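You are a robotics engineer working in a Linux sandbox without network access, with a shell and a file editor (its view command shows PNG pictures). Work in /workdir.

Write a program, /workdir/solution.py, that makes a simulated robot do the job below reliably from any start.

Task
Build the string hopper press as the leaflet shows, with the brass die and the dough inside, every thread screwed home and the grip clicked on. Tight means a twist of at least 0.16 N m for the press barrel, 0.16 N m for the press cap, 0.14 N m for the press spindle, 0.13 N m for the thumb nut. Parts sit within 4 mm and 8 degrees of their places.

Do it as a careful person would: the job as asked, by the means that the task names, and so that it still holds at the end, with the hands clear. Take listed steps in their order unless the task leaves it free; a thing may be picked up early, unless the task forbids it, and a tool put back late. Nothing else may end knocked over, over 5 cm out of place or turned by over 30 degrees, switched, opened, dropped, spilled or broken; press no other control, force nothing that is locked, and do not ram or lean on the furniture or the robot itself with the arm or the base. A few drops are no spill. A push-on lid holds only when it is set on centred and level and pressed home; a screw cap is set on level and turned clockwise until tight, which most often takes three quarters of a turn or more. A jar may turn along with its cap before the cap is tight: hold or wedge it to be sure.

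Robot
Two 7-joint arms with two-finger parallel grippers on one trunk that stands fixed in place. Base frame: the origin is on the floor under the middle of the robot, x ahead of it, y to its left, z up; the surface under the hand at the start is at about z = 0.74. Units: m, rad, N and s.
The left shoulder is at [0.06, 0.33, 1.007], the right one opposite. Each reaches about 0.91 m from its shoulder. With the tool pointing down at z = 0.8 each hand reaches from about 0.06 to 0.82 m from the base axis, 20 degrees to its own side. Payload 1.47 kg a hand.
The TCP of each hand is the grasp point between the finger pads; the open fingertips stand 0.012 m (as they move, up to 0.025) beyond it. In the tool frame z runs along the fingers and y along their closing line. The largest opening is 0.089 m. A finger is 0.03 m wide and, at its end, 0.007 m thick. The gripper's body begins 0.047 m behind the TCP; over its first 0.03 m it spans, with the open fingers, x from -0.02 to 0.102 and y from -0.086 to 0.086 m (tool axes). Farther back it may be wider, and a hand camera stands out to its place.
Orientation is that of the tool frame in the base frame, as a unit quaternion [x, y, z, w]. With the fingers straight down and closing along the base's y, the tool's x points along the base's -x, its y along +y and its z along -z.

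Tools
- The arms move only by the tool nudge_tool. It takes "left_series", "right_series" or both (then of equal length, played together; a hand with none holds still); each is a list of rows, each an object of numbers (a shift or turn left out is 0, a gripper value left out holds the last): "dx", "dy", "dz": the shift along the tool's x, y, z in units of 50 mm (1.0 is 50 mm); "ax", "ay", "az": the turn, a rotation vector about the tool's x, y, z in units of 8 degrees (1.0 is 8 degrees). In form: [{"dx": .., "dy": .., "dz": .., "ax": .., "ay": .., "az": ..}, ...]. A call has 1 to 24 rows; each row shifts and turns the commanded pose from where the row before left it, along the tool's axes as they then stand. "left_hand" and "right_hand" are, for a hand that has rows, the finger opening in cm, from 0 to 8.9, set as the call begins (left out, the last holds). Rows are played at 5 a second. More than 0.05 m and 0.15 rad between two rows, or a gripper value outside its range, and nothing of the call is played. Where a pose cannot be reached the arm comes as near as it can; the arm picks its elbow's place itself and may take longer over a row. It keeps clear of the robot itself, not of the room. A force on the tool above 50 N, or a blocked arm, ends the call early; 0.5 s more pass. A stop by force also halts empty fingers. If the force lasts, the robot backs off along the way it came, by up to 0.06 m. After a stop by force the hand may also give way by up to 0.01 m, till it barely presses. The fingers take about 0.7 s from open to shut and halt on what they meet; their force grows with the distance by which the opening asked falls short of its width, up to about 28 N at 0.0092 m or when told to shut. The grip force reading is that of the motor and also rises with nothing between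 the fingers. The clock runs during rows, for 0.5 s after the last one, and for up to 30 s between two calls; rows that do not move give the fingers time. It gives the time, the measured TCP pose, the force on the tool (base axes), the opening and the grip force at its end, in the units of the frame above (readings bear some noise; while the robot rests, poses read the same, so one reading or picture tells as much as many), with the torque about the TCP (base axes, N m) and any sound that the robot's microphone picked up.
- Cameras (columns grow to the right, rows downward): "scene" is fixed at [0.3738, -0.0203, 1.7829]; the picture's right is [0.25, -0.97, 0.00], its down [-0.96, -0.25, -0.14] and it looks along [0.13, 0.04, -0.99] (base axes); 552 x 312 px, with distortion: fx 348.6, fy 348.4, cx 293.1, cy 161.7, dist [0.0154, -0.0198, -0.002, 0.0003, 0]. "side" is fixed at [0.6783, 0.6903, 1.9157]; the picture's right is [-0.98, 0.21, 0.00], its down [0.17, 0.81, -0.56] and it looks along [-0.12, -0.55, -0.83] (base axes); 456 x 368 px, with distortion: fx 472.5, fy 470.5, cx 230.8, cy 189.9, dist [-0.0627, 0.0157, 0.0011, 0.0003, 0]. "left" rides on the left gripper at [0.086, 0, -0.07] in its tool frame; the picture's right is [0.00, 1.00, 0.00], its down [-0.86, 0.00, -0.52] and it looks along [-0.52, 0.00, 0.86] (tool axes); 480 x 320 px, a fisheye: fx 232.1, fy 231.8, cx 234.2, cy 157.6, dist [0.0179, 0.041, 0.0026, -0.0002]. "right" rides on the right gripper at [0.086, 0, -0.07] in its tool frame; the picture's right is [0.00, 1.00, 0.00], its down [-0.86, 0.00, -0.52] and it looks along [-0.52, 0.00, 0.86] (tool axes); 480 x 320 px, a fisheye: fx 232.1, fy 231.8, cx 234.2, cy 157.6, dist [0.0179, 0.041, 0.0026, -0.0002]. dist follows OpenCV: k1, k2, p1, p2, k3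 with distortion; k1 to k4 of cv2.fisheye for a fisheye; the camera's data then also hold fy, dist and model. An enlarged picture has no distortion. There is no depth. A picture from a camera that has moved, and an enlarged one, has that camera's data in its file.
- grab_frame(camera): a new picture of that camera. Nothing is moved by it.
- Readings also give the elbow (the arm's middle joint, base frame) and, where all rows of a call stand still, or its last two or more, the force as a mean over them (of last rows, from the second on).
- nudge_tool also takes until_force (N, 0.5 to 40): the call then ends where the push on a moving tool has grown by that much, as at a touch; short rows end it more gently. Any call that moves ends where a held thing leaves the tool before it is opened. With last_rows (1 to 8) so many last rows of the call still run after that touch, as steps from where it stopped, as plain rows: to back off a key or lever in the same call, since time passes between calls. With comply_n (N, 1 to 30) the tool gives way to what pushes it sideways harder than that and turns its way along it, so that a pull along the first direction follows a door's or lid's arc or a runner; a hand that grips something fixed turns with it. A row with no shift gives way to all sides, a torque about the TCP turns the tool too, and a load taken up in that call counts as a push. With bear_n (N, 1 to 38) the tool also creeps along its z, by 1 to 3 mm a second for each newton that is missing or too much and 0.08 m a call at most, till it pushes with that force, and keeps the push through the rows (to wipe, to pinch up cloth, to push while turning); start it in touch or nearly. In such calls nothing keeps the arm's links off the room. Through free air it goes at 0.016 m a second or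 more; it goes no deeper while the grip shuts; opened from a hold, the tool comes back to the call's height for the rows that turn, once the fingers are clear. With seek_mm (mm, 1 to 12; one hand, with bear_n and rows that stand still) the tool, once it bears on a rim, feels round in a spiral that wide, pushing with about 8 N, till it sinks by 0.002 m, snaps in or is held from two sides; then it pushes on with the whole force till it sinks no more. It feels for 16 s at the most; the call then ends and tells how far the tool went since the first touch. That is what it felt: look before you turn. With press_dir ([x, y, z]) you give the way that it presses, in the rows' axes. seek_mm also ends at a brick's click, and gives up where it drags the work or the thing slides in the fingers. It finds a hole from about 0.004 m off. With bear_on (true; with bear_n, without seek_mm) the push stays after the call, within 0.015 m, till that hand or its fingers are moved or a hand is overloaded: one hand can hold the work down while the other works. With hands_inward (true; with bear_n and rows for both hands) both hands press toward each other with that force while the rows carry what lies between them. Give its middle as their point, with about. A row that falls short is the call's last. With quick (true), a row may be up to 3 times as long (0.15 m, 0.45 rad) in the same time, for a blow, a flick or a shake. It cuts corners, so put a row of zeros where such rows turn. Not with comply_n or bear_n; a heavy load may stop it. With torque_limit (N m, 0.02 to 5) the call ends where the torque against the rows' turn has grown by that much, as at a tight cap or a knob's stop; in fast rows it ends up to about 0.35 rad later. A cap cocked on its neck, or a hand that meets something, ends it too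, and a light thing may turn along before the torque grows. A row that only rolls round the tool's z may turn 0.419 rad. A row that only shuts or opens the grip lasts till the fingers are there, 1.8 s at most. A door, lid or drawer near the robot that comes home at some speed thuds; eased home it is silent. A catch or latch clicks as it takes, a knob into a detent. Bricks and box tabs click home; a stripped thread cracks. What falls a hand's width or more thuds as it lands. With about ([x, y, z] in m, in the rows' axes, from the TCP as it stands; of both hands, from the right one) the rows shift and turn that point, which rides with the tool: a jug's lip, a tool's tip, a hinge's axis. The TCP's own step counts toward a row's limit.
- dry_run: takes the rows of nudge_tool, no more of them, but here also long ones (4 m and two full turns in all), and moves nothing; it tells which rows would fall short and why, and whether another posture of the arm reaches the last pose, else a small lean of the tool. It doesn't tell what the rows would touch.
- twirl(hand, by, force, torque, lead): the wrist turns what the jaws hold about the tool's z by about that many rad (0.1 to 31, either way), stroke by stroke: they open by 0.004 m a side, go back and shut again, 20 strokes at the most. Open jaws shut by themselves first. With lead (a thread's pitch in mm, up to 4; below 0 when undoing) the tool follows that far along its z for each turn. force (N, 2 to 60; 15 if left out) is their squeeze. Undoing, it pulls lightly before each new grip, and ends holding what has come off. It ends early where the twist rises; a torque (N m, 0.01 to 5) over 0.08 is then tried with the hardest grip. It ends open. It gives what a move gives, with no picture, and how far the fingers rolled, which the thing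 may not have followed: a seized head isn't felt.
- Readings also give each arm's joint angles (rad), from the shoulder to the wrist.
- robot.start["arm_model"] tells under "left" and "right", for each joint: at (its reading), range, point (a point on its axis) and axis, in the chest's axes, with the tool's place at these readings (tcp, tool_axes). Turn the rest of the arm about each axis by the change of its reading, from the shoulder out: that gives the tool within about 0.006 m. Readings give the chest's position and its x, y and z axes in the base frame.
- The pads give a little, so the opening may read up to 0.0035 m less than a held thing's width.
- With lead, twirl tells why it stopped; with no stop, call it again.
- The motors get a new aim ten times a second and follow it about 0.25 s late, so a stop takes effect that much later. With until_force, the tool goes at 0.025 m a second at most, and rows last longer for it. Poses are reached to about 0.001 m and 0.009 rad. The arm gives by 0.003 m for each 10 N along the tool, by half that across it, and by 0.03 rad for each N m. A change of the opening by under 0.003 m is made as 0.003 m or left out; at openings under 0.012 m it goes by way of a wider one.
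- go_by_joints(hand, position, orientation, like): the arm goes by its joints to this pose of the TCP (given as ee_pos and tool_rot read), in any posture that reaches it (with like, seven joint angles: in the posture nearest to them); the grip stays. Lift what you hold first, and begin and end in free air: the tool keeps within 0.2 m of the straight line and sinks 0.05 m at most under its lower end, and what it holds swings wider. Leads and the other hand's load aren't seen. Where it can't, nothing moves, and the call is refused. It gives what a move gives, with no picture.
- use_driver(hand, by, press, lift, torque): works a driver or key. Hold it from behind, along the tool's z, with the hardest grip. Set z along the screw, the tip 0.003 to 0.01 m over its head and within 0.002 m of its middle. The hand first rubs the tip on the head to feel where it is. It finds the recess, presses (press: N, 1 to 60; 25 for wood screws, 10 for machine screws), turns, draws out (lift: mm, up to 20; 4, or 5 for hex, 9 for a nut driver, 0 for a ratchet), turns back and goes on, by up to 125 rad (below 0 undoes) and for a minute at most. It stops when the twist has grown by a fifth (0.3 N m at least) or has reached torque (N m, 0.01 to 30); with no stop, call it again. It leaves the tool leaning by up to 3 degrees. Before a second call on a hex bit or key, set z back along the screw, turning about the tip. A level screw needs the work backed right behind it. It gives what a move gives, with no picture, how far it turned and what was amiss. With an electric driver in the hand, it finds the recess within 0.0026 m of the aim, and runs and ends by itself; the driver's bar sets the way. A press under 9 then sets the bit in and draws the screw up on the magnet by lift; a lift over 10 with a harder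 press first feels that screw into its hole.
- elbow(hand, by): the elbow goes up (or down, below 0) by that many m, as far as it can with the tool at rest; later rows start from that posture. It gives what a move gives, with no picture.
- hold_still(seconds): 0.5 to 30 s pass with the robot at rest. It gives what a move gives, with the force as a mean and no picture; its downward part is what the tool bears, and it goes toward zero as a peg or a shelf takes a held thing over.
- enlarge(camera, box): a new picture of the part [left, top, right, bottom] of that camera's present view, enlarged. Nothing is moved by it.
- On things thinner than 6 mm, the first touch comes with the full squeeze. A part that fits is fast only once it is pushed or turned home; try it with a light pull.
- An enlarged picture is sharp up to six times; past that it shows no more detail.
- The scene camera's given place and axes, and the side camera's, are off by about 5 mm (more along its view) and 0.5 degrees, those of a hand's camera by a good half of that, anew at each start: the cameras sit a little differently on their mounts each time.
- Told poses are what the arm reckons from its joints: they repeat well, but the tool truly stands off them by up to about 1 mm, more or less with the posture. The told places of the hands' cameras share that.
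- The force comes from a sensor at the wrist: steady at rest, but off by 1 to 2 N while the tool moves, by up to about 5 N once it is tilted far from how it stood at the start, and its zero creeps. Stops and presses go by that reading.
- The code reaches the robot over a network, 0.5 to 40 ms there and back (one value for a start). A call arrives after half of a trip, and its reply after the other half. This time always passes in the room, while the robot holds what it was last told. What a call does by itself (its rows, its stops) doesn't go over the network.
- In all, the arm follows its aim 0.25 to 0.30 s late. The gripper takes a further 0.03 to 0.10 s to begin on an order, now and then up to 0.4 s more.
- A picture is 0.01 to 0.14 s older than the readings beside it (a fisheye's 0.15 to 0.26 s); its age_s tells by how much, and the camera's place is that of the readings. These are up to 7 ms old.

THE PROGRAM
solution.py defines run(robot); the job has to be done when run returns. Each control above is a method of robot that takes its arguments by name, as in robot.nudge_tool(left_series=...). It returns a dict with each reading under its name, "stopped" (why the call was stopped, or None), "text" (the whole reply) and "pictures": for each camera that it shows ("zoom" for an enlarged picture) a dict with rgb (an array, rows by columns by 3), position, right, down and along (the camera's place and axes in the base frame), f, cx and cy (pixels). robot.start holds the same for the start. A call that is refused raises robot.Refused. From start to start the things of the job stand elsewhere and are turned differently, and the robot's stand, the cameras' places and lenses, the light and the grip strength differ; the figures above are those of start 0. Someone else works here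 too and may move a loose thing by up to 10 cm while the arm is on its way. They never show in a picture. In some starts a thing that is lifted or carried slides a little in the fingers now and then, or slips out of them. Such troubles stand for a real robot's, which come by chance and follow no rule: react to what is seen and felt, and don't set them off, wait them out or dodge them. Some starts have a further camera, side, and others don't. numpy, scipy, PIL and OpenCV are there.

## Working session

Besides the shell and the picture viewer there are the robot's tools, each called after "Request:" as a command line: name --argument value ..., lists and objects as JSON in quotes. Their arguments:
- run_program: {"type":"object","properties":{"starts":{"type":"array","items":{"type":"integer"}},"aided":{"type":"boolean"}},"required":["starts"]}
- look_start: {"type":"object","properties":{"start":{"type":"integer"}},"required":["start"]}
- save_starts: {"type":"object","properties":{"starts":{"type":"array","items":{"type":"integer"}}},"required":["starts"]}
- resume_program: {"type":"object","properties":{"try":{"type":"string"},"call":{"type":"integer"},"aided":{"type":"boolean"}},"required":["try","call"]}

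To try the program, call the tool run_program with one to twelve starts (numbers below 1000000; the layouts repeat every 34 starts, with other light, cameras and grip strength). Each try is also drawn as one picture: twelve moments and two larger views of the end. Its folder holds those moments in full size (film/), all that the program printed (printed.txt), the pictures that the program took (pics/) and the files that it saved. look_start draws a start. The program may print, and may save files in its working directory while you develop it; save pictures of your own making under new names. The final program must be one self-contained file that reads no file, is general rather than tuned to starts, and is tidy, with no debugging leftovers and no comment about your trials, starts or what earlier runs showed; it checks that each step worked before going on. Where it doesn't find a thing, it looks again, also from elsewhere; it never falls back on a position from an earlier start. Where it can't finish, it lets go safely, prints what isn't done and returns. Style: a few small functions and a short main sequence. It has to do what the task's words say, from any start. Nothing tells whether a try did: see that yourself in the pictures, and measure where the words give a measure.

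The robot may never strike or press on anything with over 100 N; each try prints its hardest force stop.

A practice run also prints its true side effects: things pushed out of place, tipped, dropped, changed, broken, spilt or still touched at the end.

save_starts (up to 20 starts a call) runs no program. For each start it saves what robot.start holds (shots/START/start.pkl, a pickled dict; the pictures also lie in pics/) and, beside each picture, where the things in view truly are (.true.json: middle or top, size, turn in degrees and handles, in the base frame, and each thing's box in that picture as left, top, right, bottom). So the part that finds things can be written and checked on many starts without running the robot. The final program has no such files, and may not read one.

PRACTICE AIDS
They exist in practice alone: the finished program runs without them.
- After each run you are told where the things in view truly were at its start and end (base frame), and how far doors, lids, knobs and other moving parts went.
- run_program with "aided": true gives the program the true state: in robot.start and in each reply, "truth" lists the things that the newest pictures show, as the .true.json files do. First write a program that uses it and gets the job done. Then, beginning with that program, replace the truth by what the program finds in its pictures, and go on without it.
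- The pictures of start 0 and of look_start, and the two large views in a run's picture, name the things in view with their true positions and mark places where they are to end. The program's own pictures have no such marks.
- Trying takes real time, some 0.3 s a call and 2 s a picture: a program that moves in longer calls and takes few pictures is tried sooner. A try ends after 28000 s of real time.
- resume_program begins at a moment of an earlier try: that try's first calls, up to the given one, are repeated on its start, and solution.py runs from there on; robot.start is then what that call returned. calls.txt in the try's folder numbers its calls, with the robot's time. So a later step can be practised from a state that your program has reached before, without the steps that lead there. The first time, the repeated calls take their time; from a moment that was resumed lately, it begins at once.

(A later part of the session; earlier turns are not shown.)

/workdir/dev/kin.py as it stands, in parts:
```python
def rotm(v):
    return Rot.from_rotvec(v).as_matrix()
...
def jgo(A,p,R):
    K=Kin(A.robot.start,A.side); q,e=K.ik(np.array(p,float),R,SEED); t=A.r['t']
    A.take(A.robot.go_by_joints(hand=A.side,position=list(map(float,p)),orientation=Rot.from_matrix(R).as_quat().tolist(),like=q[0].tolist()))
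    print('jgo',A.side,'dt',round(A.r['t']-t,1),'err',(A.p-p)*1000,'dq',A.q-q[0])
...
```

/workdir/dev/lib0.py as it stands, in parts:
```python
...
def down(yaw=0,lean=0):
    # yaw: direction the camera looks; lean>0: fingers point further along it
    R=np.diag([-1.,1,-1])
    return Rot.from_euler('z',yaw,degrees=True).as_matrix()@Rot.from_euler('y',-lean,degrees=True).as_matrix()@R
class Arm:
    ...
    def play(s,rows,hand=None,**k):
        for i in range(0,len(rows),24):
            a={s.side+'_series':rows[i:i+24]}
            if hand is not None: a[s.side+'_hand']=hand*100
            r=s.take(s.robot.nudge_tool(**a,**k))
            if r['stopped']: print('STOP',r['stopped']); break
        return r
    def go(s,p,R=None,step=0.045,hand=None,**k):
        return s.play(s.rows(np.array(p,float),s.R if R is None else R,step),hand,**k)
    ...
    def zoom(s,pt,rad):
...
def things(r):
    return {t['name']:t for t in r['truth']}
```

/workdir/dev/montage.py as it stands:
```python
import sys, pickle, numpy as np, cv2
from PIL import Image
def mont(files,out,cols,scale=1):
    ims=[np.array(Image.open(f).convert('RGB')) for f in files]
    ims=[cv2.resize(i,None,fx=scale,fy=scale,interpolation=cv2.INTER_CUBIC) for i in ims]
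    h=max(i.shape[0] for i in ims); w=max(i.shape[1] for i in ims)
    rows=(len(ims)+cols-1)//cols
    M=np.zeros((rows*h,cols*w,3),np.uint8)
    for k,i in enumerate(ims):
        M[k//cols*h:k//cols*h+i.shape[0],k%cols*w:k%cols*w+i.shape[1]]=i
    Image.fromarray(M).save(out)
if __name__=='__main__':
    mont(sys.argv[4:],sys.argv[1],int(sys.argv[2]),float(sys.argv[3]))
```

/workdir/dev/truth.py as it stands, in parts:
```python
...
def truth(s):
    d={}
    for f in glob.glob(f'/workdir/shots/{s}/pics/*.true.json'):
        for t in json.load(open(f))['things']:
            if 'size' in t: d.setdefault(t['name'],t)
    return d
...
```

Request:
run_program --starts '[24]' --aided true

```text
start 24: the program ran to its end; ended at 159 s after 60 calls; force stops 0; side effects: none; picture: runs/007_start24/film.png
truly, at the start (base frame, m): press stand middle [0.601, 0.0, 0.796], turned 95.0 degrees; brass die middle [0.523, 0.138, 0.757], turned 90.0 degrees; rice dough roll middle [0.743, 0.255, 0.772], turned -71.0 degrees; press piston middle [0.599, 0.221, 0.76], turned -37.0 degrees; press crank middle [0.511, -0.187, 0.762], turned 126.0 degrees; press barrel middle [0.698, 0.143, 0.792], turned 90.0 degrees; press cap middle [0.71, -0.199, 0.767], turned 60.0 degrees; press spindle middle [0.736, -0.064, 0.762], turned -11.0 degrees; thumb nut middle [0.524, -0.275, 0.759], turned 65.0 degrees; crank grip middle [0.699, -0.328, 0.751], turned 135.0 degrees; steel star die middle [0.523, 0.238, 0.757], turned 90.0 degrees; beech board middle [0.613, 0.003, 0.757], turned -90.0 degrees
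truly, at the end (base frame, m): press stand middle [0.545, 0.003, 0.796], turned 99.0 degrees; brass die middle [0.545, 0.003, 0.843], turned 90.0 degrees; rice dough roll middle [0.741, 0.255, 0.772], turned -71.0 degrees; press piston middle [0.598, 0.221, 0.76], turned -37.0 degrees; press crank middle [0.51, -0.187, 0.762], turned 126.0 degrees; press barrel middle [0.545, 0.003, 0.873], turned 95.0 degrees; press cap middle [0.708, -0.199, 0.767], turned 60.0 degrees; press spindle middle [0.735, -0.064, 0.762], turned -15.0 degrees; thumb nut middle [0.522, -0.275, 0.759], turned 65.0 degrees; crank grip middle [0.699, -0.328, 0.751], turned 135.0 degrees; beech board middle [0.611, 0.003, 0.757], turned -90.0 degrees; steel star die middle [0.522, 0.238, 0.757], turned 90.0 degrees; string hopper press leaflet middle [0.884, -0.004, 0.873], turned -91.0 degrees; green napkin middle [0.588, -0.564, 0.763], its own corners [[0.603, -0.567, 0.741], [0.621, -0.46, 0.741], [0.556, -0.495, 0.754], [0.571, -0.683, 0.741]], 23% lying open
.2mm [ 0.1 -1.8 -0.2]
0.2mm [ 0.8 -0.8 -0.1]
neck t 29.8 p [602.    0.5 854.6] f [ 3.3 -1.  -0.4] m [-0.05, -0.21, -0.03] w 0.0488 28.1 []
drag t 31.1 p [575.4   3.6 853.7] f [ 8.5  1.7 -0.1] m [-0.08, 0.07, -0.11] w 0.0488 28.2 []
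drag t 32.5 p [546.    3.3 853.7] f [ 8.6  2.2 -0.1] m [-0.05, -0.1, -0.14] w 0.0484 27.2 []
   truth press stand ([0.545, 0.003, 0.796], 99.0, 0, [0.75, 0.842], {})
die t 39.3 p [523.7 137.9 778.3] f [-0.4  0.5  0. ] m [-0.08, -0.05, 0.01] w 0.0476 27.9 []
lift t 40.6 p [522.6 138.5 900.1] f [-0.1  0.5 -1. ] m [-0.08, -0.03, 0.01] w 0.0476 28.2 []
STOP stopped in row 1 (left hand): the force on the tool changed by as much as was asked; the commanded pose now lies on the row's line, as far along as the tool got
set t 44.2 p [546.    2.9 864.7] f [ 0.2  0.5 -0.8] m [-0.08, -0.05, 0.02] w 0.0476 27.9 ["stopped in row 1 (left hand): the force on the tool changed by as much as was asked; the commanded pose now lies on the row's line, as far along as the tool got"]
   truth brass die ([0.545, 0.003, 0.843], 90.0, 0, [0.836, 0.85], {})
barrel t 50.0 p [698.3 143.2 830.3] f [-0.6  0.6  0.2] m [-0.09, -0.04, 0.01] w 0.0488 28.1 []
lift t 51.2 p [697.3 142.8 955.8] f [-0.3  1.  -6.1] m [-0.17, -0.01, 0.0] w 0.0488 27.7 []
STOP stopped in row 1 (left hand): the force on the tool changed by as much as was asked; the commanded pose now lies on the row's line, as far along as the tool got
set t 56.8 p [546.    2.8 916.1] f [-0.1  0.7 -2.4] m [-0.13, -0.14, 0.02] w 0.0488 28.3 ["stopped in row 1 (left hand): the force on the tool changed by as much as was asked; the commanded pose now lies on the row's line, as far along as the tool got"]
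twirl t 108.1 p [546.2   3.  912.7] f [-0.6  0.9  0.2] m [-0.15, -0.08, 0.02] w 0.0736 0.1 ['fingers rolled: 12.008', 'strokes: 6']
   truth press barrel ([0.545, 0.003, 0.875], 122.0, 0, [0.832, 0.917], {})
twirl t 144.9 p [546.2   3.1 911.6] f [-0.2  0.7  0.4] m [-0.11, -0.03, 0.01] w 0.0736 0.1 ['fingers rolled: 6.388', 'strokes: 5', 'stopped: the twist at the wrist rose to the torque asked for']
   truth press barrel ([0.545, 0.003, 0.873], 99.0, 0, [0.83, 0.915], {})
twirl t 156.8 p [546.2   3.1 911.6] f [-0.5  0.4  0.2] m [-0.06, -0.08, 0.01] w 0.0736 0.0 ['fingers rolled: 0.017', 'strokes: 2', 'stopped: the twist at the wrist rose to the torque asked for']
   truth press barrel ([0.545, 0.003, 0.873], 95.0, 0, [0.83, 0.915], {})
   truth press stand ([0.545, 0.003, 0.796], 99.0, 0, [0.75, 0.842], {})
```

```bash
cd /workdir; d=$(ls -d runs/* | tail -1); head -40 $d/printed.txt | cut -c1-300
```

```text
jgo right dt 2.3 err [0.1 0.1 0.2] dq [ 0.02  0.   -0.01 -0.   -0.01  0.    0.01]
jgo left dt 4.6 err [ 0.4 -0.1 -0.3] dq [ 0.    0.   -0.   -0.01  0.    0.   -0.  ]
err [-0.24  0.1   0.98] [ 0.    0.   -0.16]
err [-0.44  0.4  -0.12] [ 0.    0.   -0.16]
err [ 0.26 -0.5  -0.22] [0.   0.16 0.4 ]
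err [ 0.36 -0.1   0.98] [-0.32 -0.32 -0.08]
err [-1.03  0.03 -2.26] [ 0.41  0.08 -0.16]
err [0.97 0.23 1.34] [-0.   -0.32  0.4 ]
err [-0.53  0.33 -0.26] [ 0.08  0.41 -0.16]
err [ 0.27 -0.57 -0.16] [-0.41 -0.08 -0.16]
err [-0.03  0.41 -0.07] [ 0.08 -0.08 -0.08]
err [-0.13  0.21 -0.07] [ 0.08 -0.08 -0.08]
err [-0.23  0.21 -0.07] [ 0.08 -0.08  0.4 ]
err [-0.23  0.21 -0.07] [ 0.08 -0.08 -0.16]
0.2mm [ 0.  -0.1  0. ]
0.2mm [ 0.1 -1.9 -0.1]
0.2mm [ 0.1 -1.8 -0.2]
0.2mm [ 0.1 -1.8 -0.2]
0.2mm [ 0.2 -1.8 -0.1]
0.2mm [ 0.2 -1.8 -0.2]
0.2mm [ 0.1 -1.8 -0.2]
0.2mm [ 0.2 -1.8 -0.2]
0.2mm [ 0.2 -1.8 -0.2]
0.2mm [ 0.1 -1.8 -0.2]
0.2mm [ 0.1 -1.8 -0.2]
0.2mm [ 0.8 -0.8 -0.1]
neck t 29.8 p [602.    0.5 854.6] f [ 3.3 -1.  -0.4] m [-0.05, -0.21, -0.03] w 0.0488 28.1 []
drag t 31.1 p [575.4   3.6 853.7] f [ 8.5  1.7 -0.1] m [-0.08, 0.07, -0.11] w 0.0488 28.2 []
drag t 32.5 p [546.    3.3 853.7] f [ 8.6  2.2 -0.1] m [-0.05, -0.1, -0.14] w 0.0484 27.2 []
   truth press stand ([0.545, 0.003, 0.796], 99.0, 0, [0.75, 0.842], {})
die t 39.3 p [523.7 137.9 778.3] f [-0.4  0.5  0. ] m [-0.08, -0.05, 0.01] w 0.0476 27.9 []
lift t 40.6 p [522.6 138.5 900.1] f [-0.1  0.5 -1. ] m [-0.08, -0.03, 0.01] w 0.0476 28.2 []
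STOP stopped in row 1 (left hand): the force on the tool changed by as much as was asked; the commanded pose now lies on the row's line, as far along as the tool got
set t 44.2 p [546.    2.9 864.7] f [ 0.2  0.5 -0.8] m [-0.08, -0.05, 0.02] w 0.0476 27.9 ["stopped in row 1 (left hand): the force on the tool changed by as much as was asked; the commanded pose now lies on the row's line, as far along as the tool got"]
   truth brass die ([0.545, 0.003, 0.843], 90.0, 0, [0.836, 0.85], {})
barrel t 50.0 p [698.3 143.2 830.3] f [-0.6  0.6  0.2] m [-0.09, -0.04, 0.01] w 0.0488 28.1 []
lift t 51.2 p [697.3 142.8 955.8] f [-0.3  1.  -6.1] m [-0.17, -0.01, 0.0] w 0.0488 27.7 []
STOP stopped in row 1 (left hand): the force on the tool changed by as much as was asked; the commanded pose now lies on the row's line, as far along as the tool got
set t 56.8 p [546.    2.8 916.1] f [-0.1  0.7 -2.4] m [-0.13, -0.14, 0.02] w 0.0488 28.3 ["stopped in row 1 (left hand): the force on the tool changed by as much as was asked; the commanded pose now lies on the row's line, as far along as the tool got"]
twirl t 108.1 p [546.2   3.  912.7] f [-0.6  0.9  0.2] m [-0.15, -0.08, 0.02] w 0.0736 0.1 ['fingers rolled: 12.008', 'strokes: 6']
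```

```bash
cd /workdir
cat > dev/e5.py <<'E'
def ease(A,p,R,n,tail=1):
    rv=Rot.from_matrix(A.R.T@R).as_rotvec(); d=p-A.p; s=np.linspace(0,1,n+1); s=s*s*(3-2*s)
    out=[];Rc=A.R
    for k in np.diff(s):
        dd=Rc.T@d*k/0.05; a=np.degrees(rv*k)/8
        out.append(dict(zip(['dx','dy','dz','ax','ay','az'],map(float,[*dd,*a])))); Rc=Rc@rotm(rv*k)
    return A.play(out+[{'dx':0}]*tail)
def run(robot):
    np.set_printoptions(precision=2,suppress=True,linewidth=200)
    L=Arm(robot,'left'); R=Arm(robot,'right'); T=things(robot.start)
    import io,contextlib
    S=np.array(T['press stand']['centre']); S[2]=0.842
    with contextlib.redirect_stdout(io.StringIO()):
      for A,sg in ((L,1),(R,-1)):
        jgo(A,[0.54,0.22*sg,1.15],down(10*sg)); A.play([{'dx':0}])
        robot.enlarge(camera=A.side,box=[234-115,130-115,234+115,130+115])
        jgo(A,[0.3,0.42*sg,1.1],down(90*sg))
      A,sg=(L,1) if S[1]>0 else (R,-1)
      for yaw,off,lean in ((30,(0,0,.06),0),(140,(0,0,.06),0),(250,(0,0,.06),0),(140,(-0.05,0.04*sg,.14),0),(140,(-0.05,0.04*sg,.08),25)):
        jgo(A,S+off,down(yaw*sg,-lean)); A.play([{'dx':0}]); A.zoom(S,0.05)
    rng=np.random.default_rng(0); Rm=down(90*sg)
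    if len(T)and abs(S[1]-0.022)<0.002:
      for mode in ('jgo','ease4','ease8','plain'):
        E=[];t=A.r['t']
        for k in range(8):
            P=np.array([0.53,0,0.93])+rng.uniform(-.01,.01,3)*(1 if k<4 else 0.15)
            with contextlib.redirect_stdout(io.StringIO()):
                if mode=='jgo': jgo(A,P,Rm)
                elif mode=='plain': A.go(P,Rm)
                else: ease(A,P,Rm,int(mode[4:]))
            E.append(np.linalg.norm((A.p-P)[:2])*1000)
        print(mode,np.array(E),A.r['t']-t)
E
cat dev/lib0.py dev/kin.py dev/e5.py > solution.py
```

```text
(no output)
```

Request:
run_program --starts '[0,7,16,29]' --aided true

```text
start 0: the program ran to its end; ended at 72 s after 55 calls; force stops 0; side effects: none; picture: runs/008_start0/film.png
truly, at the start (base frame, m): press stand middle [0.606, 0.022, 0.796], turned -90.0 degrees; brass die middle [0.503, 0.175, 0.757], turned -94.0 degrees; rice dough roll middle [0.602, 0.266, 0.772], turned -152.0 degrees; press piston middle [0.6, 0.162, 0.76], turned 90.0 degrees; press crank middle [0.481, -0.166, 0.762], turned 147.0 degrees; press barrel middle [0.713, 0.184, 0.777], turned -131.0 degrees; press cap middle [0.602, -0.153, 0.767], turned 40.0 degrees; press spindle middle [0.724, -0.165, 0.762], turned -84.0 degrees; thumb nut middle [0.744, -0.244, 0.759], turned 27.0 degrees; crank grip middle [0.545, -0.259, 0.761], turned -31.0 degrees; steel star die middle [0.514, 0.256, 0.757], turned 90.0 degrees; beech board middle [0.606, 0.022, 0.757], turned -90.0 degrees
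truly, at the end (base frame, m): press stand middle [0.606, 0.022, 0.796], turned -90.0 degrees; brass die middle [0.503, 0.175, 0.757], turned -94.0 degrees; rice dough roll middle [0.602, 0.266, 0.772], turned -152.0 degrees; press piston middle [0.6, 0.162, 0.76], turned 90.0 degrees; press crank middle [0.481, -0.166, 0.762], turned 147.0 degrees; press barrel middle [0.713, 0.184, 0.777], turned -131.0 degrees; press cap middle [0.602, -0.153, 0.767], turned 40.0 degrees; press spindle middle [0.724, -0.165, 0.762], turned -84.0 degrees; thumb nut middle [0.744, -0.244, 0.759], turned 27.0 degrees; crank grip middle [0.545, -0.259, 0.761], turned -31.0 degrees; beech board middle [0.606, 0.022, 0.757], turned -90.0 degrees; steel star die middle [0.514, 0.256, 0.757], turned 90.0 degrees; string hopper press leaflet middle [0.883, 0.003, 0.873], turned -90.0 degrees
jgo [0.45 0.54 0.03 0.2  0.55 0.49 0.34 0.57] 7.5
ease4 [0.99 0.3  0.57 0.54 0.65 0.74 0.64 0.55] 12.5
ease8 [0.33 0.27 0.25 0.13 0.35 0.59 0.25 0.94] 19.0
plain [1.06 0.58 0.43 0.68 0.06 0.24 0.38 0.54] 6.200000000000003

start 7: the program ran to its end; ended at 28 s after 23 calls; force stops 0; side effects: none; picture: runs/008_start7/film.png
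truly, at the start (base frame, m): press stand middle [0.688, 0.049, 0.796], turned 85.0 degrees; brass die middle [0.58, 0.238, 0.757], turned -90.0 degrees; rice dough roll middle [0.721, 0.353, 0.772], turned 45.0 degrees; press piston middle [0.653, 0.179, 0.76], turned 160.0 degrees; press crank middle [0.506, 0.232, 0.759], turned 58.0 degrees; press barrel middle [0.751, 0.209, 0.792], turned 89.0 degrees; press cap middle [0.673, -0.092, 0.767], turned 24.0 degrees; press spindle middle [0.799, -0.081, 0.761], turned 6.0 degrees; thumb nut middle [0.61, -0.262, 0.749], turned 166.0 degrees; crank grip middle [0.737, -0.279, 0.751], turned 96.0 degrees; beech board middle [0.663, 0.07, 0.757], turned -91.0 degrees; steel star die middle [0.577, 0.307, 0.757], turned 89.0 degrees
truly, at the end (base frame, m): press stand middle [0.688, 0.049, 0.796], turned 85.0 degrees; brass die middle [0.58, 0.238, 0.757], turned -90.0 degrees; rice dough roll middle [0.721, 0.353, 0.772], turned 45.0 degrees; press piston middle [0.653, 0.179, 0.76], turned 160.0 degrees; press crank middle [0.506, 0.232, 0.759], turned 58.0 degrees; press barrel middle [0.751, 0.209, 0.792], turned 89.0 degrees; press cap middle [0.673, -0.092, 0.767], turned 24.0 degrees; press spindle middle [0.799, -0.081, 0.761], turned 6.0 degrees; thumb nut middle [0.61, -0.262, 0.749], turned 166.0 degrees; crank grip middle [0.737, -0.279, 0.751], turned 96.0 degrees; beech board middle [0.663, 0.07, 0.757], turned -91.0 degrees; steel star die middle [0.577, 0.307, 0.757], turned 89.0 degrees; string hopper press leaflet middle [0.937, 0.049, 0.873], turned -89.0 degrees

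start 16: the program ran to its end; ended at 29 s after 23 calls; force stops 0; side effects: none; picture: runs/008_start16/film.png
truly, at the start (base frame, m): press stand middle [0.613, -0.047, 0.796], turned -90.0 degrees; brass die middle [0.523, 0.088, 0.757], turned 90.0 degrees; rice dough roll middle [0.721, 0.178, 0.772], turned 161.0 degrees; press piston middle [0.638, 0.161, 0.76], turned 83.0 degrees; press crank middle [0.72, -0.297, 0.762], turned 57.0 degrees; press barrel middle [0.741, 0.098, 0.777], turned -93.0 degrees; press cap middle [0.62, -0.227, 0.767], turned 1.0 degrees; press spindle middle [0.756, -0.019, 0.762], turned -164.0 degrees; thumb nut middle [0.653, -0.366, 0.75], turned 178.0 degrees; crank grip middle [0.684, -0.389, 0.751], turned -93.0 degrees; steel star die middle [0.523, 0.188, 0.757], turned 90.0 degrees; beech board middle [0.613, -0.047, 0.757], turned -90.0 degrees; green napkin middle [0.588, -0.613, 0.763], its own corners [[0.603, -0.617, 0.741], [0.621, -0.51, 0.741], [0.556, -0.545, 0.754], [0.571, -0.733, 0.741]], 23% lying open
truly, at the end (base frame, m): press stand middle [0.613, -0.047, 0.796], turned -90.0 degrees; brass die middle [0.523, 0.088, 0.757], turned 90.0 degrees; rice dough roll middle [0.721, 0.178, 0.772], turned 161.0 degrees; press piston middle [0.638, 0.161, 0.76], turned 83.0 degrees; press crank middle [0.72, -0.297, 0.762], turned 57.0 degrees; press barrel middle [0.741, 0.098, 0.777], turned -93.0 degrees; press cap middle [0.62, -0.227, 0.767], turned 1.0 degrees; press spindle middle [0.756, -0.019, 0.762], turned -164.0 degrees; thumb nut middle [0.653, -0.366, 0.75], turned 178.0 degrees; crank grip middle [0.684, -0.389, 0.751], turned -93.0 degrees; beech board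 middle [0.613, -0.047, 0.757], turned -90.0 degrees; steel star die middle [0.523, 0.188, 0.757], turned 90.0 degrees; string hopper press leaflet middle [0.883, -0.047, 0.873], turned -90.0 degrees

start 29: the program ran to its end; ended at 28 s after 23 calls; force stops 0; side effects: none; picture: runs/008_start29/film.png
truly, at the start (base frame, m): press stand middle [0.663, 0.053, 0.796], turned -90.0 degrees; brass die middle [0.573, 0.188, 0.757], turned 90.0 degrees; rice dough roll middle [0.749, 0.28, 0.772], turned -17.0 degrees; press piston middle [0.787, 0.079, 0.76], turned 83.0 degrees; press crank middle [0.598, -0.266, 0.752], turned 18.0 degrees; press barrel middle [0.778, 0.187, 0.777], turned -136.0 degrees; press cap middle [0.64, -0.119, 0.767], turned -169.0 degrees; press spindle middle [0.804, 0.026, 0.761], turned 1.0 degrees; thumb nut middle [0.519, -0.112, 0.759], turned 113.0 degrees; crank grip middle [0.746, -0.209, 0.761], turned -27.0 degrees; steel star die middle [0.573, 0.288, 0.757], turned 90.0 degrees; beech board middle [0.663, 0.053, 0.757], turned -90.0 degrees
truly, at the end (base frame, m): press stand middle [0.663, 0.053, 0.796], turned -90.0 degrees; brass die middle [0.573, 0.188, 0.757], turned 90.0 degrees; rice dough roll middle [0.749, 0.28, 0.772], turned -17.0 degrees; press piston middle [0.787, 0.079, 0.76], turned 83.0 degrees; press crank middle [0.598, -0.266, 0.752], turned 18.0 degrees; press barrel middle [0.778, 0.187, 0.777], turned -136.0 degrees; press cap middle [0.64, -0.119, 0.767], turned -169.0 degrees; press spindle middle [0.804, 0.026, 0.761], turned 1.0 degrees; thumb nut middle [0.519, -0.112, 0.759], turned 113.0 degrees; crank grip middle [0.746, -0.209, 0.761], turned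 -27.0 degrees; beech board middle [0.663, 0.053, 0.757], turned -90.0 degrees; steel star die middle [0.573, 0.288, 0.757], turned 90.0 degrees; string hopper press leaflet middle [0.933, 0.053, 0.873], turned -90.0 degrees
```

```bash
cd /workdir; ls -d runs/* | tail -4; for d in $(ls -d runs/* | tail -4); do stat -c %y $d/film.png; tail -1 $d/calls.txt; done; python3 dev/montage.py dev/m.png 4 1 $(for d in $(ls -d runs/* | tail -4); do ls $d/pics/*zoom.png | head -2; done)
```

```text
runs/008_start0
runs/008_start16
runs/008_start29
runs/008_start7
1970-01-01 00:00:00.000000000 +0000
55 72.2 s nudge_tool
1970-01-01 00:00:00.000000000 +0000
23 28.6 s enlarge
1970-01-01 00:00:00.000000000 +0000
23 27.5 s enlarge
1970-01-01 00:00:00.000000000 +0000
23 27.9 s enlarge
```

View /workdir/dev/m.png

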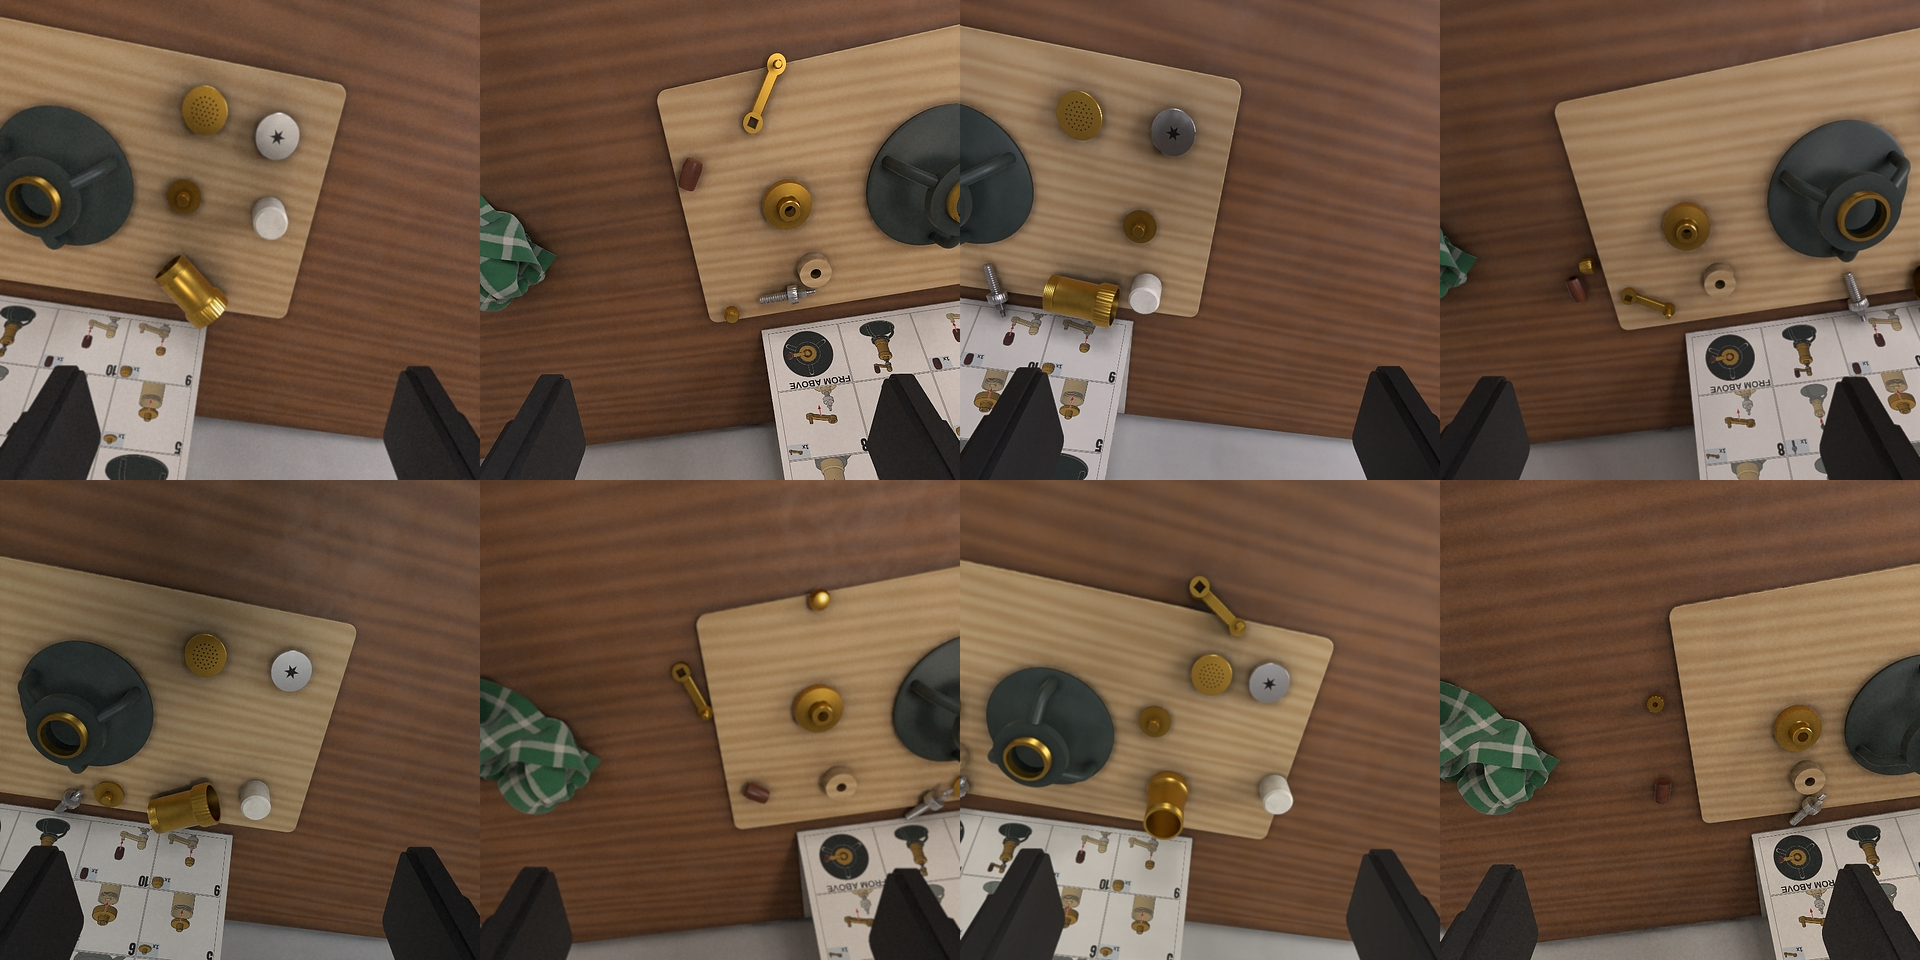

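```bash
cd /workdir
mkdir -p src; cat > src/00_head.py <<'E'
"""Builds the string hopper press.

The hand cameras find each part by fitting its known shape to their pictures. The heavy stand is
slid into reach of both arms. Each part is picked, passed to the other hand if it has to be turned
upright, measured in the fingers and set on by feel; each joint is checked before the next.
"""
import itertools
from dataclasses import dataclass, field

import cv2
import numpy as np
from scipy import ndimage
from scipy.spatial.transform import Rotation

MM = 0.001
DEG = np.pi / 180
X, Y, Z = np.eye(3)
TABLE, BOARD = 0.74, 0.75


class Trouble(Exception):
    """A step that did not work."""


# ---------------------------------------------------------------- poses (4 x 4 matrices)

def unit(v):
    return np.asarray(v, float) / max(np.linalg.norm(v), 1e-12)


def turn(vector):
    return Rotation.from_rotvec(vector).as_matrix()


def pose(place=(0, 0, 0), axes=np.eye(3)):
    result = np.eye(4)
    result[:3, :3], result[:3, 3] = axes, place
    return result


def frame(z, x=(0.8, 0.6, 0.01)):
    """Axes with this z and, as nearly as can be, this x."""
    z = unit(z)
    y = unit(np.cross(z, x))
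    return np.column_stack([np.cross(y, z), y, z])


def heading(angle):
    return np.array([np.cos(angle), np.sin(angle), 0.0])


def apply(matrix, points):
    return np.asarray(points) @ matrix[:3, :3].T + matrix[:3, 3]


def inverse(matrix):
    return np.linalg.inv(matrix)


def shifted(matrix, shift):
    return pose(shift) @ matrix


def turned(matrix, vector, about):
    return pose(about, turn(vector)) @ pose(-np.asarray(about)) @ matrix


def angle_between(a, b):
    return np.arccos(np.clip(unit(a) @ unit(b), -1, 1))


def turn_between(a, b):
    """The rotation vector, in the axes of pose a, that leads to pose b."""
    return Rotation.from_matrix(a[:3, :3].T @ b[:3, :3]).as_rotvec()

E
cat > src/10_shapes.py <<'E'

# ---------------------------------------------------------------- shapes (given in mm, upright)

class Lathed:
    """A solid of revolution; its profile lists (radius, height) from the bottom round to the top."""

    def __init__(self, *profile, x=0.0):
        self.profile, self.centre = np.array(profile) * MM, X * x * MM
        self.section = np.zeros((600, 600), np.uint8)
        cv2.fillPoly(self.section, [np.int32(np.array(profile) * 40 + [0, 400])], 1, shift=3)
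        self.section[:, 1:] = cv2.erode(self.section, np.ones((3, 3)))[:, 1:]
        self.section[:, 0] = self.section[:, 1]
        ring = np.array([heading(a) for a in np.arange(36) * 10 * DEG])
        rings = [self.centre + r * ring + z * Z for r, z in self.profile]
        self.hulls = [np.vstack(pair) for pair in zip(rings, rings[1:])]

    def contains(self, points):
        q = (points - self.centre) * 5000
        row = np.clip(q[..., 2] + 50.5, 0, 599).astype(int)
        column = np.clip(np.hypot(q[..., 0], q[..., 1]) + 0.5, 0, 599).astype(int)
        return self.section[row, column] > 0

    def edges(self, eye, step):
        """Points on the rims and on the outline as seen from eye, and the edge's direction there."""
        eye = eye - self.centre
        for r, z in self.profile[self.profile[:, 0] > 0]:
            a = np.linspace(0, 2 * np.pi, int(2 * np.pi * r / step) + 4, endpoint=False)
            ring = np.column_stack([np.cos(a), np.sin(a), 0 * a])
            yield self.centre + r * ring + z * Z, np.cross(Z, ring)
        for (r0, z0), (r1, z1) in zip(self.profile, self.profile[1:]):
            reach = (z1 - z0) * np.hypot(eye[0], eye[1])
            lean = (z1 - z0) * r0 + (r1 - r0) * (eye[2] - z0)
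            if z1 > z0 and abs(lean) < reach:
                for side in (-1, 1):
                    out = heading(np.arctan2(eye[1], eye[0]) + side * np.arccos(lean / reach))
                    yield segment(self.centre + r0 * out + z0 * Z, self.centre + r1 * out + z1 * Z, step)


class Block:
    """A box between two corners."""

    def __init__(self, low, high):
        self.low, self.high = np.array(low) * MM, np.array(high) * MM
        self.corners = np.array(list(itertools.product(*zip(self.low, self.high))))
        self.hulls = [self.corners]

    def contains(self, points):
        return np.all((points > self.low + 0.2 * MM) & (points < self.high - 0.2 * MM), axis=-1)

    def edges(self, eye, step):
        for a, b in itertools.combinations(self.corners, 2):
            if np.sum(a != b) == 1:
                yield segment(a, b, step)


def segment(a, b, step):
    count = int(np.linalg.norm(b - a) / step + 0.5)
    shares = (np.arange(count)[:, None] + 0.5) / max(count, 1)
    return a + shares * (b - a), np.tile(unit(b - a), (count, 1))


def visible_edges(solids, eye, step):
    points, tangents = map(np.vstack, zip(*(edge for s in solids for edge in s.edges(eye, step))))
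    rays = (eye - points) / np.linalg.norm(eye - points, axis=1, keepdims=True)
    path = points[:, None] + rays[:, None] * np.geomspace(0.6 * MM, 0.12, 60)[:, None]
    seen = ~np.any([s.contains(path).any(axis=1) for s in solids], axis=0)
    return points[seen], tangents[seen]

E
cat > src/20_vision.py <<'E'

# ---------------------------------------------------------------- pictures

class View:
    """An undistorted picture with its camera's pose. Its features are log brightness and two log
    colour ratios, which are counted from those of white."""

    def __init__(self, picture, camera, white, tool=None):
        self.camera, self.tool = camera, tool
        self.f, self.centre = picture["f"], np.array([picture["cx"], picture["cy"]])
        light = np.log(cv2.GaussianBlur(np.float32(picture["rgb"]), (0, 0), 0.8) + 6)
        red, green, blue = cv2.split(light)
        self.features = cv2.merge([(red + green) / 2, red - green - white[0], green - blue - white[1]])
        self.shape = red.shape
        self.hidden = np.zeros(self.shape, bool)

    @property
    def eye(self):
        return self.camera[:3, 3]

    def project(self, points):
        local = apply(inverse(self.camera), points)
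        return local[..., :2] / np.maximum(local[..., 2:], 0.005) * self.f + self.centre

    def rays(self, pixels):
        flat = (np.asarray(pixels) - self.centre) / self.f
        return np.concatenate([flat, np.ones_like(flat[..., :1])], axis=-1) @ self.camera[:3, :3].T

    def at_height(self, pixels, height):
        rays = self.rays(pixels)
        return self.eye + rays * (height - self.eye[2]) / np.minimum(rays[..., 2:], -0.01)

    def scale(self, point):
        """Pixels to the metre at that point."""
        return self.f / max((point - self.eye) @ self.camera[:3, 2], 0.02)

    def silhouette(self, solids, where):
        mask = np.zeros(self.shape, np.uint8)
        for hull in (hull for solid in solids for hull in solid.hulls):
            pixels = np.clip(self.project(apply(where, hull)), -4000, 4000)
            cv2.fillConvexPoly(mask, cv2.convexHull(np.int32(pixels * 8)), 1, shift=3)
        return mask

    def likeness(self, stuff):
        """How much each pixel looks like that material, 0 to 1."""
        light, u, v = cv2.split(self.features)
        margin = {"brass": lambda: (v - 0.62 + 0.6 * np.minimum(u - 0.25, 0)**2) / 0.15,
                  "pale": lambda: np.minimum((0.36 - u - v) / 0.12, (light - 3.9) / 0.2),
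                  "red": lambda: (u - v - 0.3) / 0.08,
                  "iron": lambda: np.minimum((0.2 - u - v) / 0.15, (4.75 - light) / 0.2)}[stuff]()
        return np.clip(0.5 + margin / 2, 0, 1)


def sample(image, pixels):
    return cv2.remap(image, np.float32(pixels), None, cv2.INTER_LINEAR, borderMode=cv2.BORDER_REPLICATE)


def edge_evidence(view, solids, stuff, where, reach):
    """For points on the shape's visible edges: how strong an edge the picture has at each offset
    (m) across them, and the direction in space of that offset."""
    scale = view.scale(where[:3, 3])
    points, tangents = visible_edges(solids, apply(inverse(where), view.eye), max(0.8 * MM, 6 / scale))
    points, tangents = apply(where, points), tangents @ where[:3, :3].T
    across = np.cross(tangents, points - view.eye)
    across /= np.linalg.norm(across, axis=1, keepdims=True) + 1e-12
    count = int(reach * scale) + 4
    offsets = np.arange(-count, count + 1) / scale
    pixels = view.project(points[:, None] + across[:, None] * offsets[:, None])
    along = (view.project(points + tangents * 2 / scale) - view.project(points))[:, None]
    lines = [pixels + k * along for k in (-1, 0, 1)]
    slope = np.gradient(sum(sample(view.features, line) for line in lines) / 3, axis=1)
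    strength = np.linalg.norm(slope * [1, 1.5, 1], axis=2)
    peak = strength >= ndimage.maximum_filter1d(strength, 5, axis=1) * 0.75
    strength = strength**2 / (strength**2 + 0.04**2) * peak

    mask = sample(np.float32(view.silhouette(solids, where)), pixels)
    outward = mask[:, count - 3] - mask[:, count + 3]
    like = sum(sample(view.likeness(stuff), line) for line in lines) / 3
    gap = int(0.4 * MM * scale) + 3
    fall = (np.roll(like, gap, axis=1) - np.roll(like, -gap, axis=1)) * outward[:, None]
    strength *= np.where(np.abs(outward[:, None]) > 0.5, np.clip(0.3 + fall, 0.05, 1), 0.5)
    middle = pixels[:, count]
    usable = np.all((middle > 2) & (middle < np.array(view.shape[::-1]) - 3), axis=1)
    usable &= sample(np.float32(view.hidden), pixels)[:, count] == 0
    return points[usable], across[usable], offsets, strength[usable], np.abs(outward[usable]) > 0.5


def fit(views, solids, stuff, where, loose=(10, 10, 10, 20, 20, 20), reach=4 * MM, axes=np.eye(3), mount=False):
    """Moves the pose till the shape's edges lie on those of the views. loose tells how far (mm and
    degrees, in these axes) it may be off. With mount, the camera's seat on the hand is fitted too.
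    Gives the pose and the share of its outline that the pictures bear out."""
    slack = np.r_[np.array(loose[:3]) * MM, np.array(loose[3:]) * DEG, [3 * MM] * 3 * mount, [0.4 * DEG] * 3 * mount]
    prior, total, share = np.diag((1 * MM / slack)**2), np.zeros(len(slack)), 0.0
    for width in np.geomspace(reach / 2, 0.12 * MM, 7):
        evidence = [edge_evidence(view, solids, stuff, where, 3 * width) for view in views]
        rows = []
        for view, (points, across, *_) in zip(views, evidence):
            row = [across @ axes, np.cross(points - where[:3, 3], across) @ axes]
            if mount:
                row += [-across @ view.tool[:3, :3], -np.cross(points - view.eye, across) @ view.tool[:3, :3]]
            rows.append(np.hstack(row))
        step = np.zeros(len(slack))
        for _ in range(6):
            normal, pull, borne = prior.copy(), -prior @ total, []
            for row, (_, _, offsets, strength, outline) in zip(rows, evidence):
                sigma = max(width, offsets[1] - offsets[0])
                near = strength * np.exp(-0.5 * ((offsets - (row @ step)[:, None]) / sigma)**2)
                mass = near.sum(axis=1) + 1e-9
                weight = mass / (mass + 1)
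                normal += row.T @ (row * weight[:, None])
                pull += row.T @ (weight * (near @ offsets) / mass)
                borne.append(np.minimum(1, 2 * near.max(axis=1))[outline])
            step = np.linalg.solve(normal, pull)
        total += step
        where = shifted(turned(where, axes @ step[3:6], where[:3, 3]), axes @ step[:3])
        for view in views if mount else ():
            hand = view.tool[:3, :3]
            view.camera = shifted(turned(view.camera, hand @ step[9:], view.eye), hand @ step[6:9])
        share = np.concatenate(borne).sum() / max(sum(map(len, borne)), 20)
    return where, share

E
cat > dev/off.py <<'E'
import json,glob,sys,time,pickle
from PIL import Image
for f in sorted(glob.glob('/workdir/src/[0-2]*.py')): exec(open(f).read())
sys.path.insert(0,'/workdir/dev'); from truth import truth
np.set_printoptions(precision=2,suppress=True,linewidth=200)
def campose(j): return pose(j['position'],Rotation.from_matrix(np.column_stack([j['right'],j['down'],j['along']])).as_matrix())
def load(f,white=(0.05,0.05)):
    j=json.load(open(f[:-4]+'.json')); j['rgb']=np.array(Image.open(f).convert('RGB'))
    cam=campose(j); nominal=pose([0.086,0,-0.07],np.column_stack([[0,1,0],[-0.8565,0,-0.5161],[-0.5161,0,0.8565]]))
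    v=View(j,cam,white,cam@inverse(nominal)); v.rgb=j['rgb']; return v
def overlay(v,solids,where,k=1,im=None):
    im=cv2.resize(v.rgb,None,fx=k,fy=k,interpolation=cv2.INTER_CUBIC) if im is None else im
    p,_=visible_edges(solids,apply(inverse(where),v.eye),5/v.scale(where[:3,3]))
    for u in (v.project(apply(where,p))+0.5)*k-0.5: cv2.circle(im,(int(round(u[0])),int(round(u[1]))),0 if k==1 else 1,(0,255,255),-1)
    return im
def grid(ims,cols,out='/workdir/dev/m.png'):
    h=max(i.shape[0] for i in ims); w=max(i.shape[1] for i in ims); rows=(len(ims)+cols-1)//cols
    M=np.zeros((rows*h,cols*w,3),np.uint8)
    for k,i in enumerate(ims): M[k//cols*h:k//cols*h+i.shape[0],k%cols*w:k%cols*w+i.shape[1]]=i
    Image.fromarray(M).save(out)
E
cat > dev/t.py <<'E'
exec(open('dev/off.py').read())
STAND=[Lathed((0,0),(80,0),(80,6),(0,6)),Lathed((20,68),(40,68),(40,80),(24.2,80),(24.2,92),(20,92),(20,68))]
ims=[]
for s in (0,7,16,29):
    fs=sorted(glob.glob(f'runs/008_start{s}/pics/*zoom.png'))[2:]
    V=[load(f) for f in fs]; c=truth(s)['press stand']['centre']; W=pose([c[0],c[1],0.75])
    c0=V[0].camera.copy(); t=time.time()
    W,sh=fit(V,STAND,'iron',W,loose=(10,10,0.3,0.3,0.3,1),reach=8*MM,mount=True)
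    d=inverse(V[0].tool)@V[0].camera; d0=inverse(V[0].tool)@c0
    print(s,c,W[:3,3]*1000,W[:3,2],sh,(d[:3,3]-d0[:3,3])*1000,Rotation.from_matrix(d[:3,:3]@d0[:3,:3].T).as_rotvec()/DEG,time.time()-t)
    if s in(0,): ims+=[overlay(v,STAND,W,1) for v in V]
grid(ims,3)
E
python3 dev/t.py
```

```text
0 [0.606, 0.022, 0.796] [607.92  22.15 749.63] [-0.  0.  1.] 0.9738158237118886 [-0.52 -0.7  -5.15] [-0.02  0.05 -0.18] 0.30199694633483887
7 [0.688, 0.049, 0.796] [689.09  48.82 749.78] [-0.  0.  1.] 0.9524145591642174 [ 0.58 -1.36 -4.91] [ 0.1   0.01 -0.02] 0.29233360290527344
16 [0.613, -0.047, 0.796] [612.82 -47.66 749.75] [-0.  0.  1.] 0.9660350845889756 [-0.49  1.95 -1.25] [ 0.24  0.36 -0.27] 0.28589773178100586
29 [0.663, 0.053, 0.796] [663.61  54.49 749.56] [-0.  0.  1.] 0.9694105901799112 [-4.95  2.19  0.73] [ 0.1  -0.09 -0.  ] 0.29468250274658203
```

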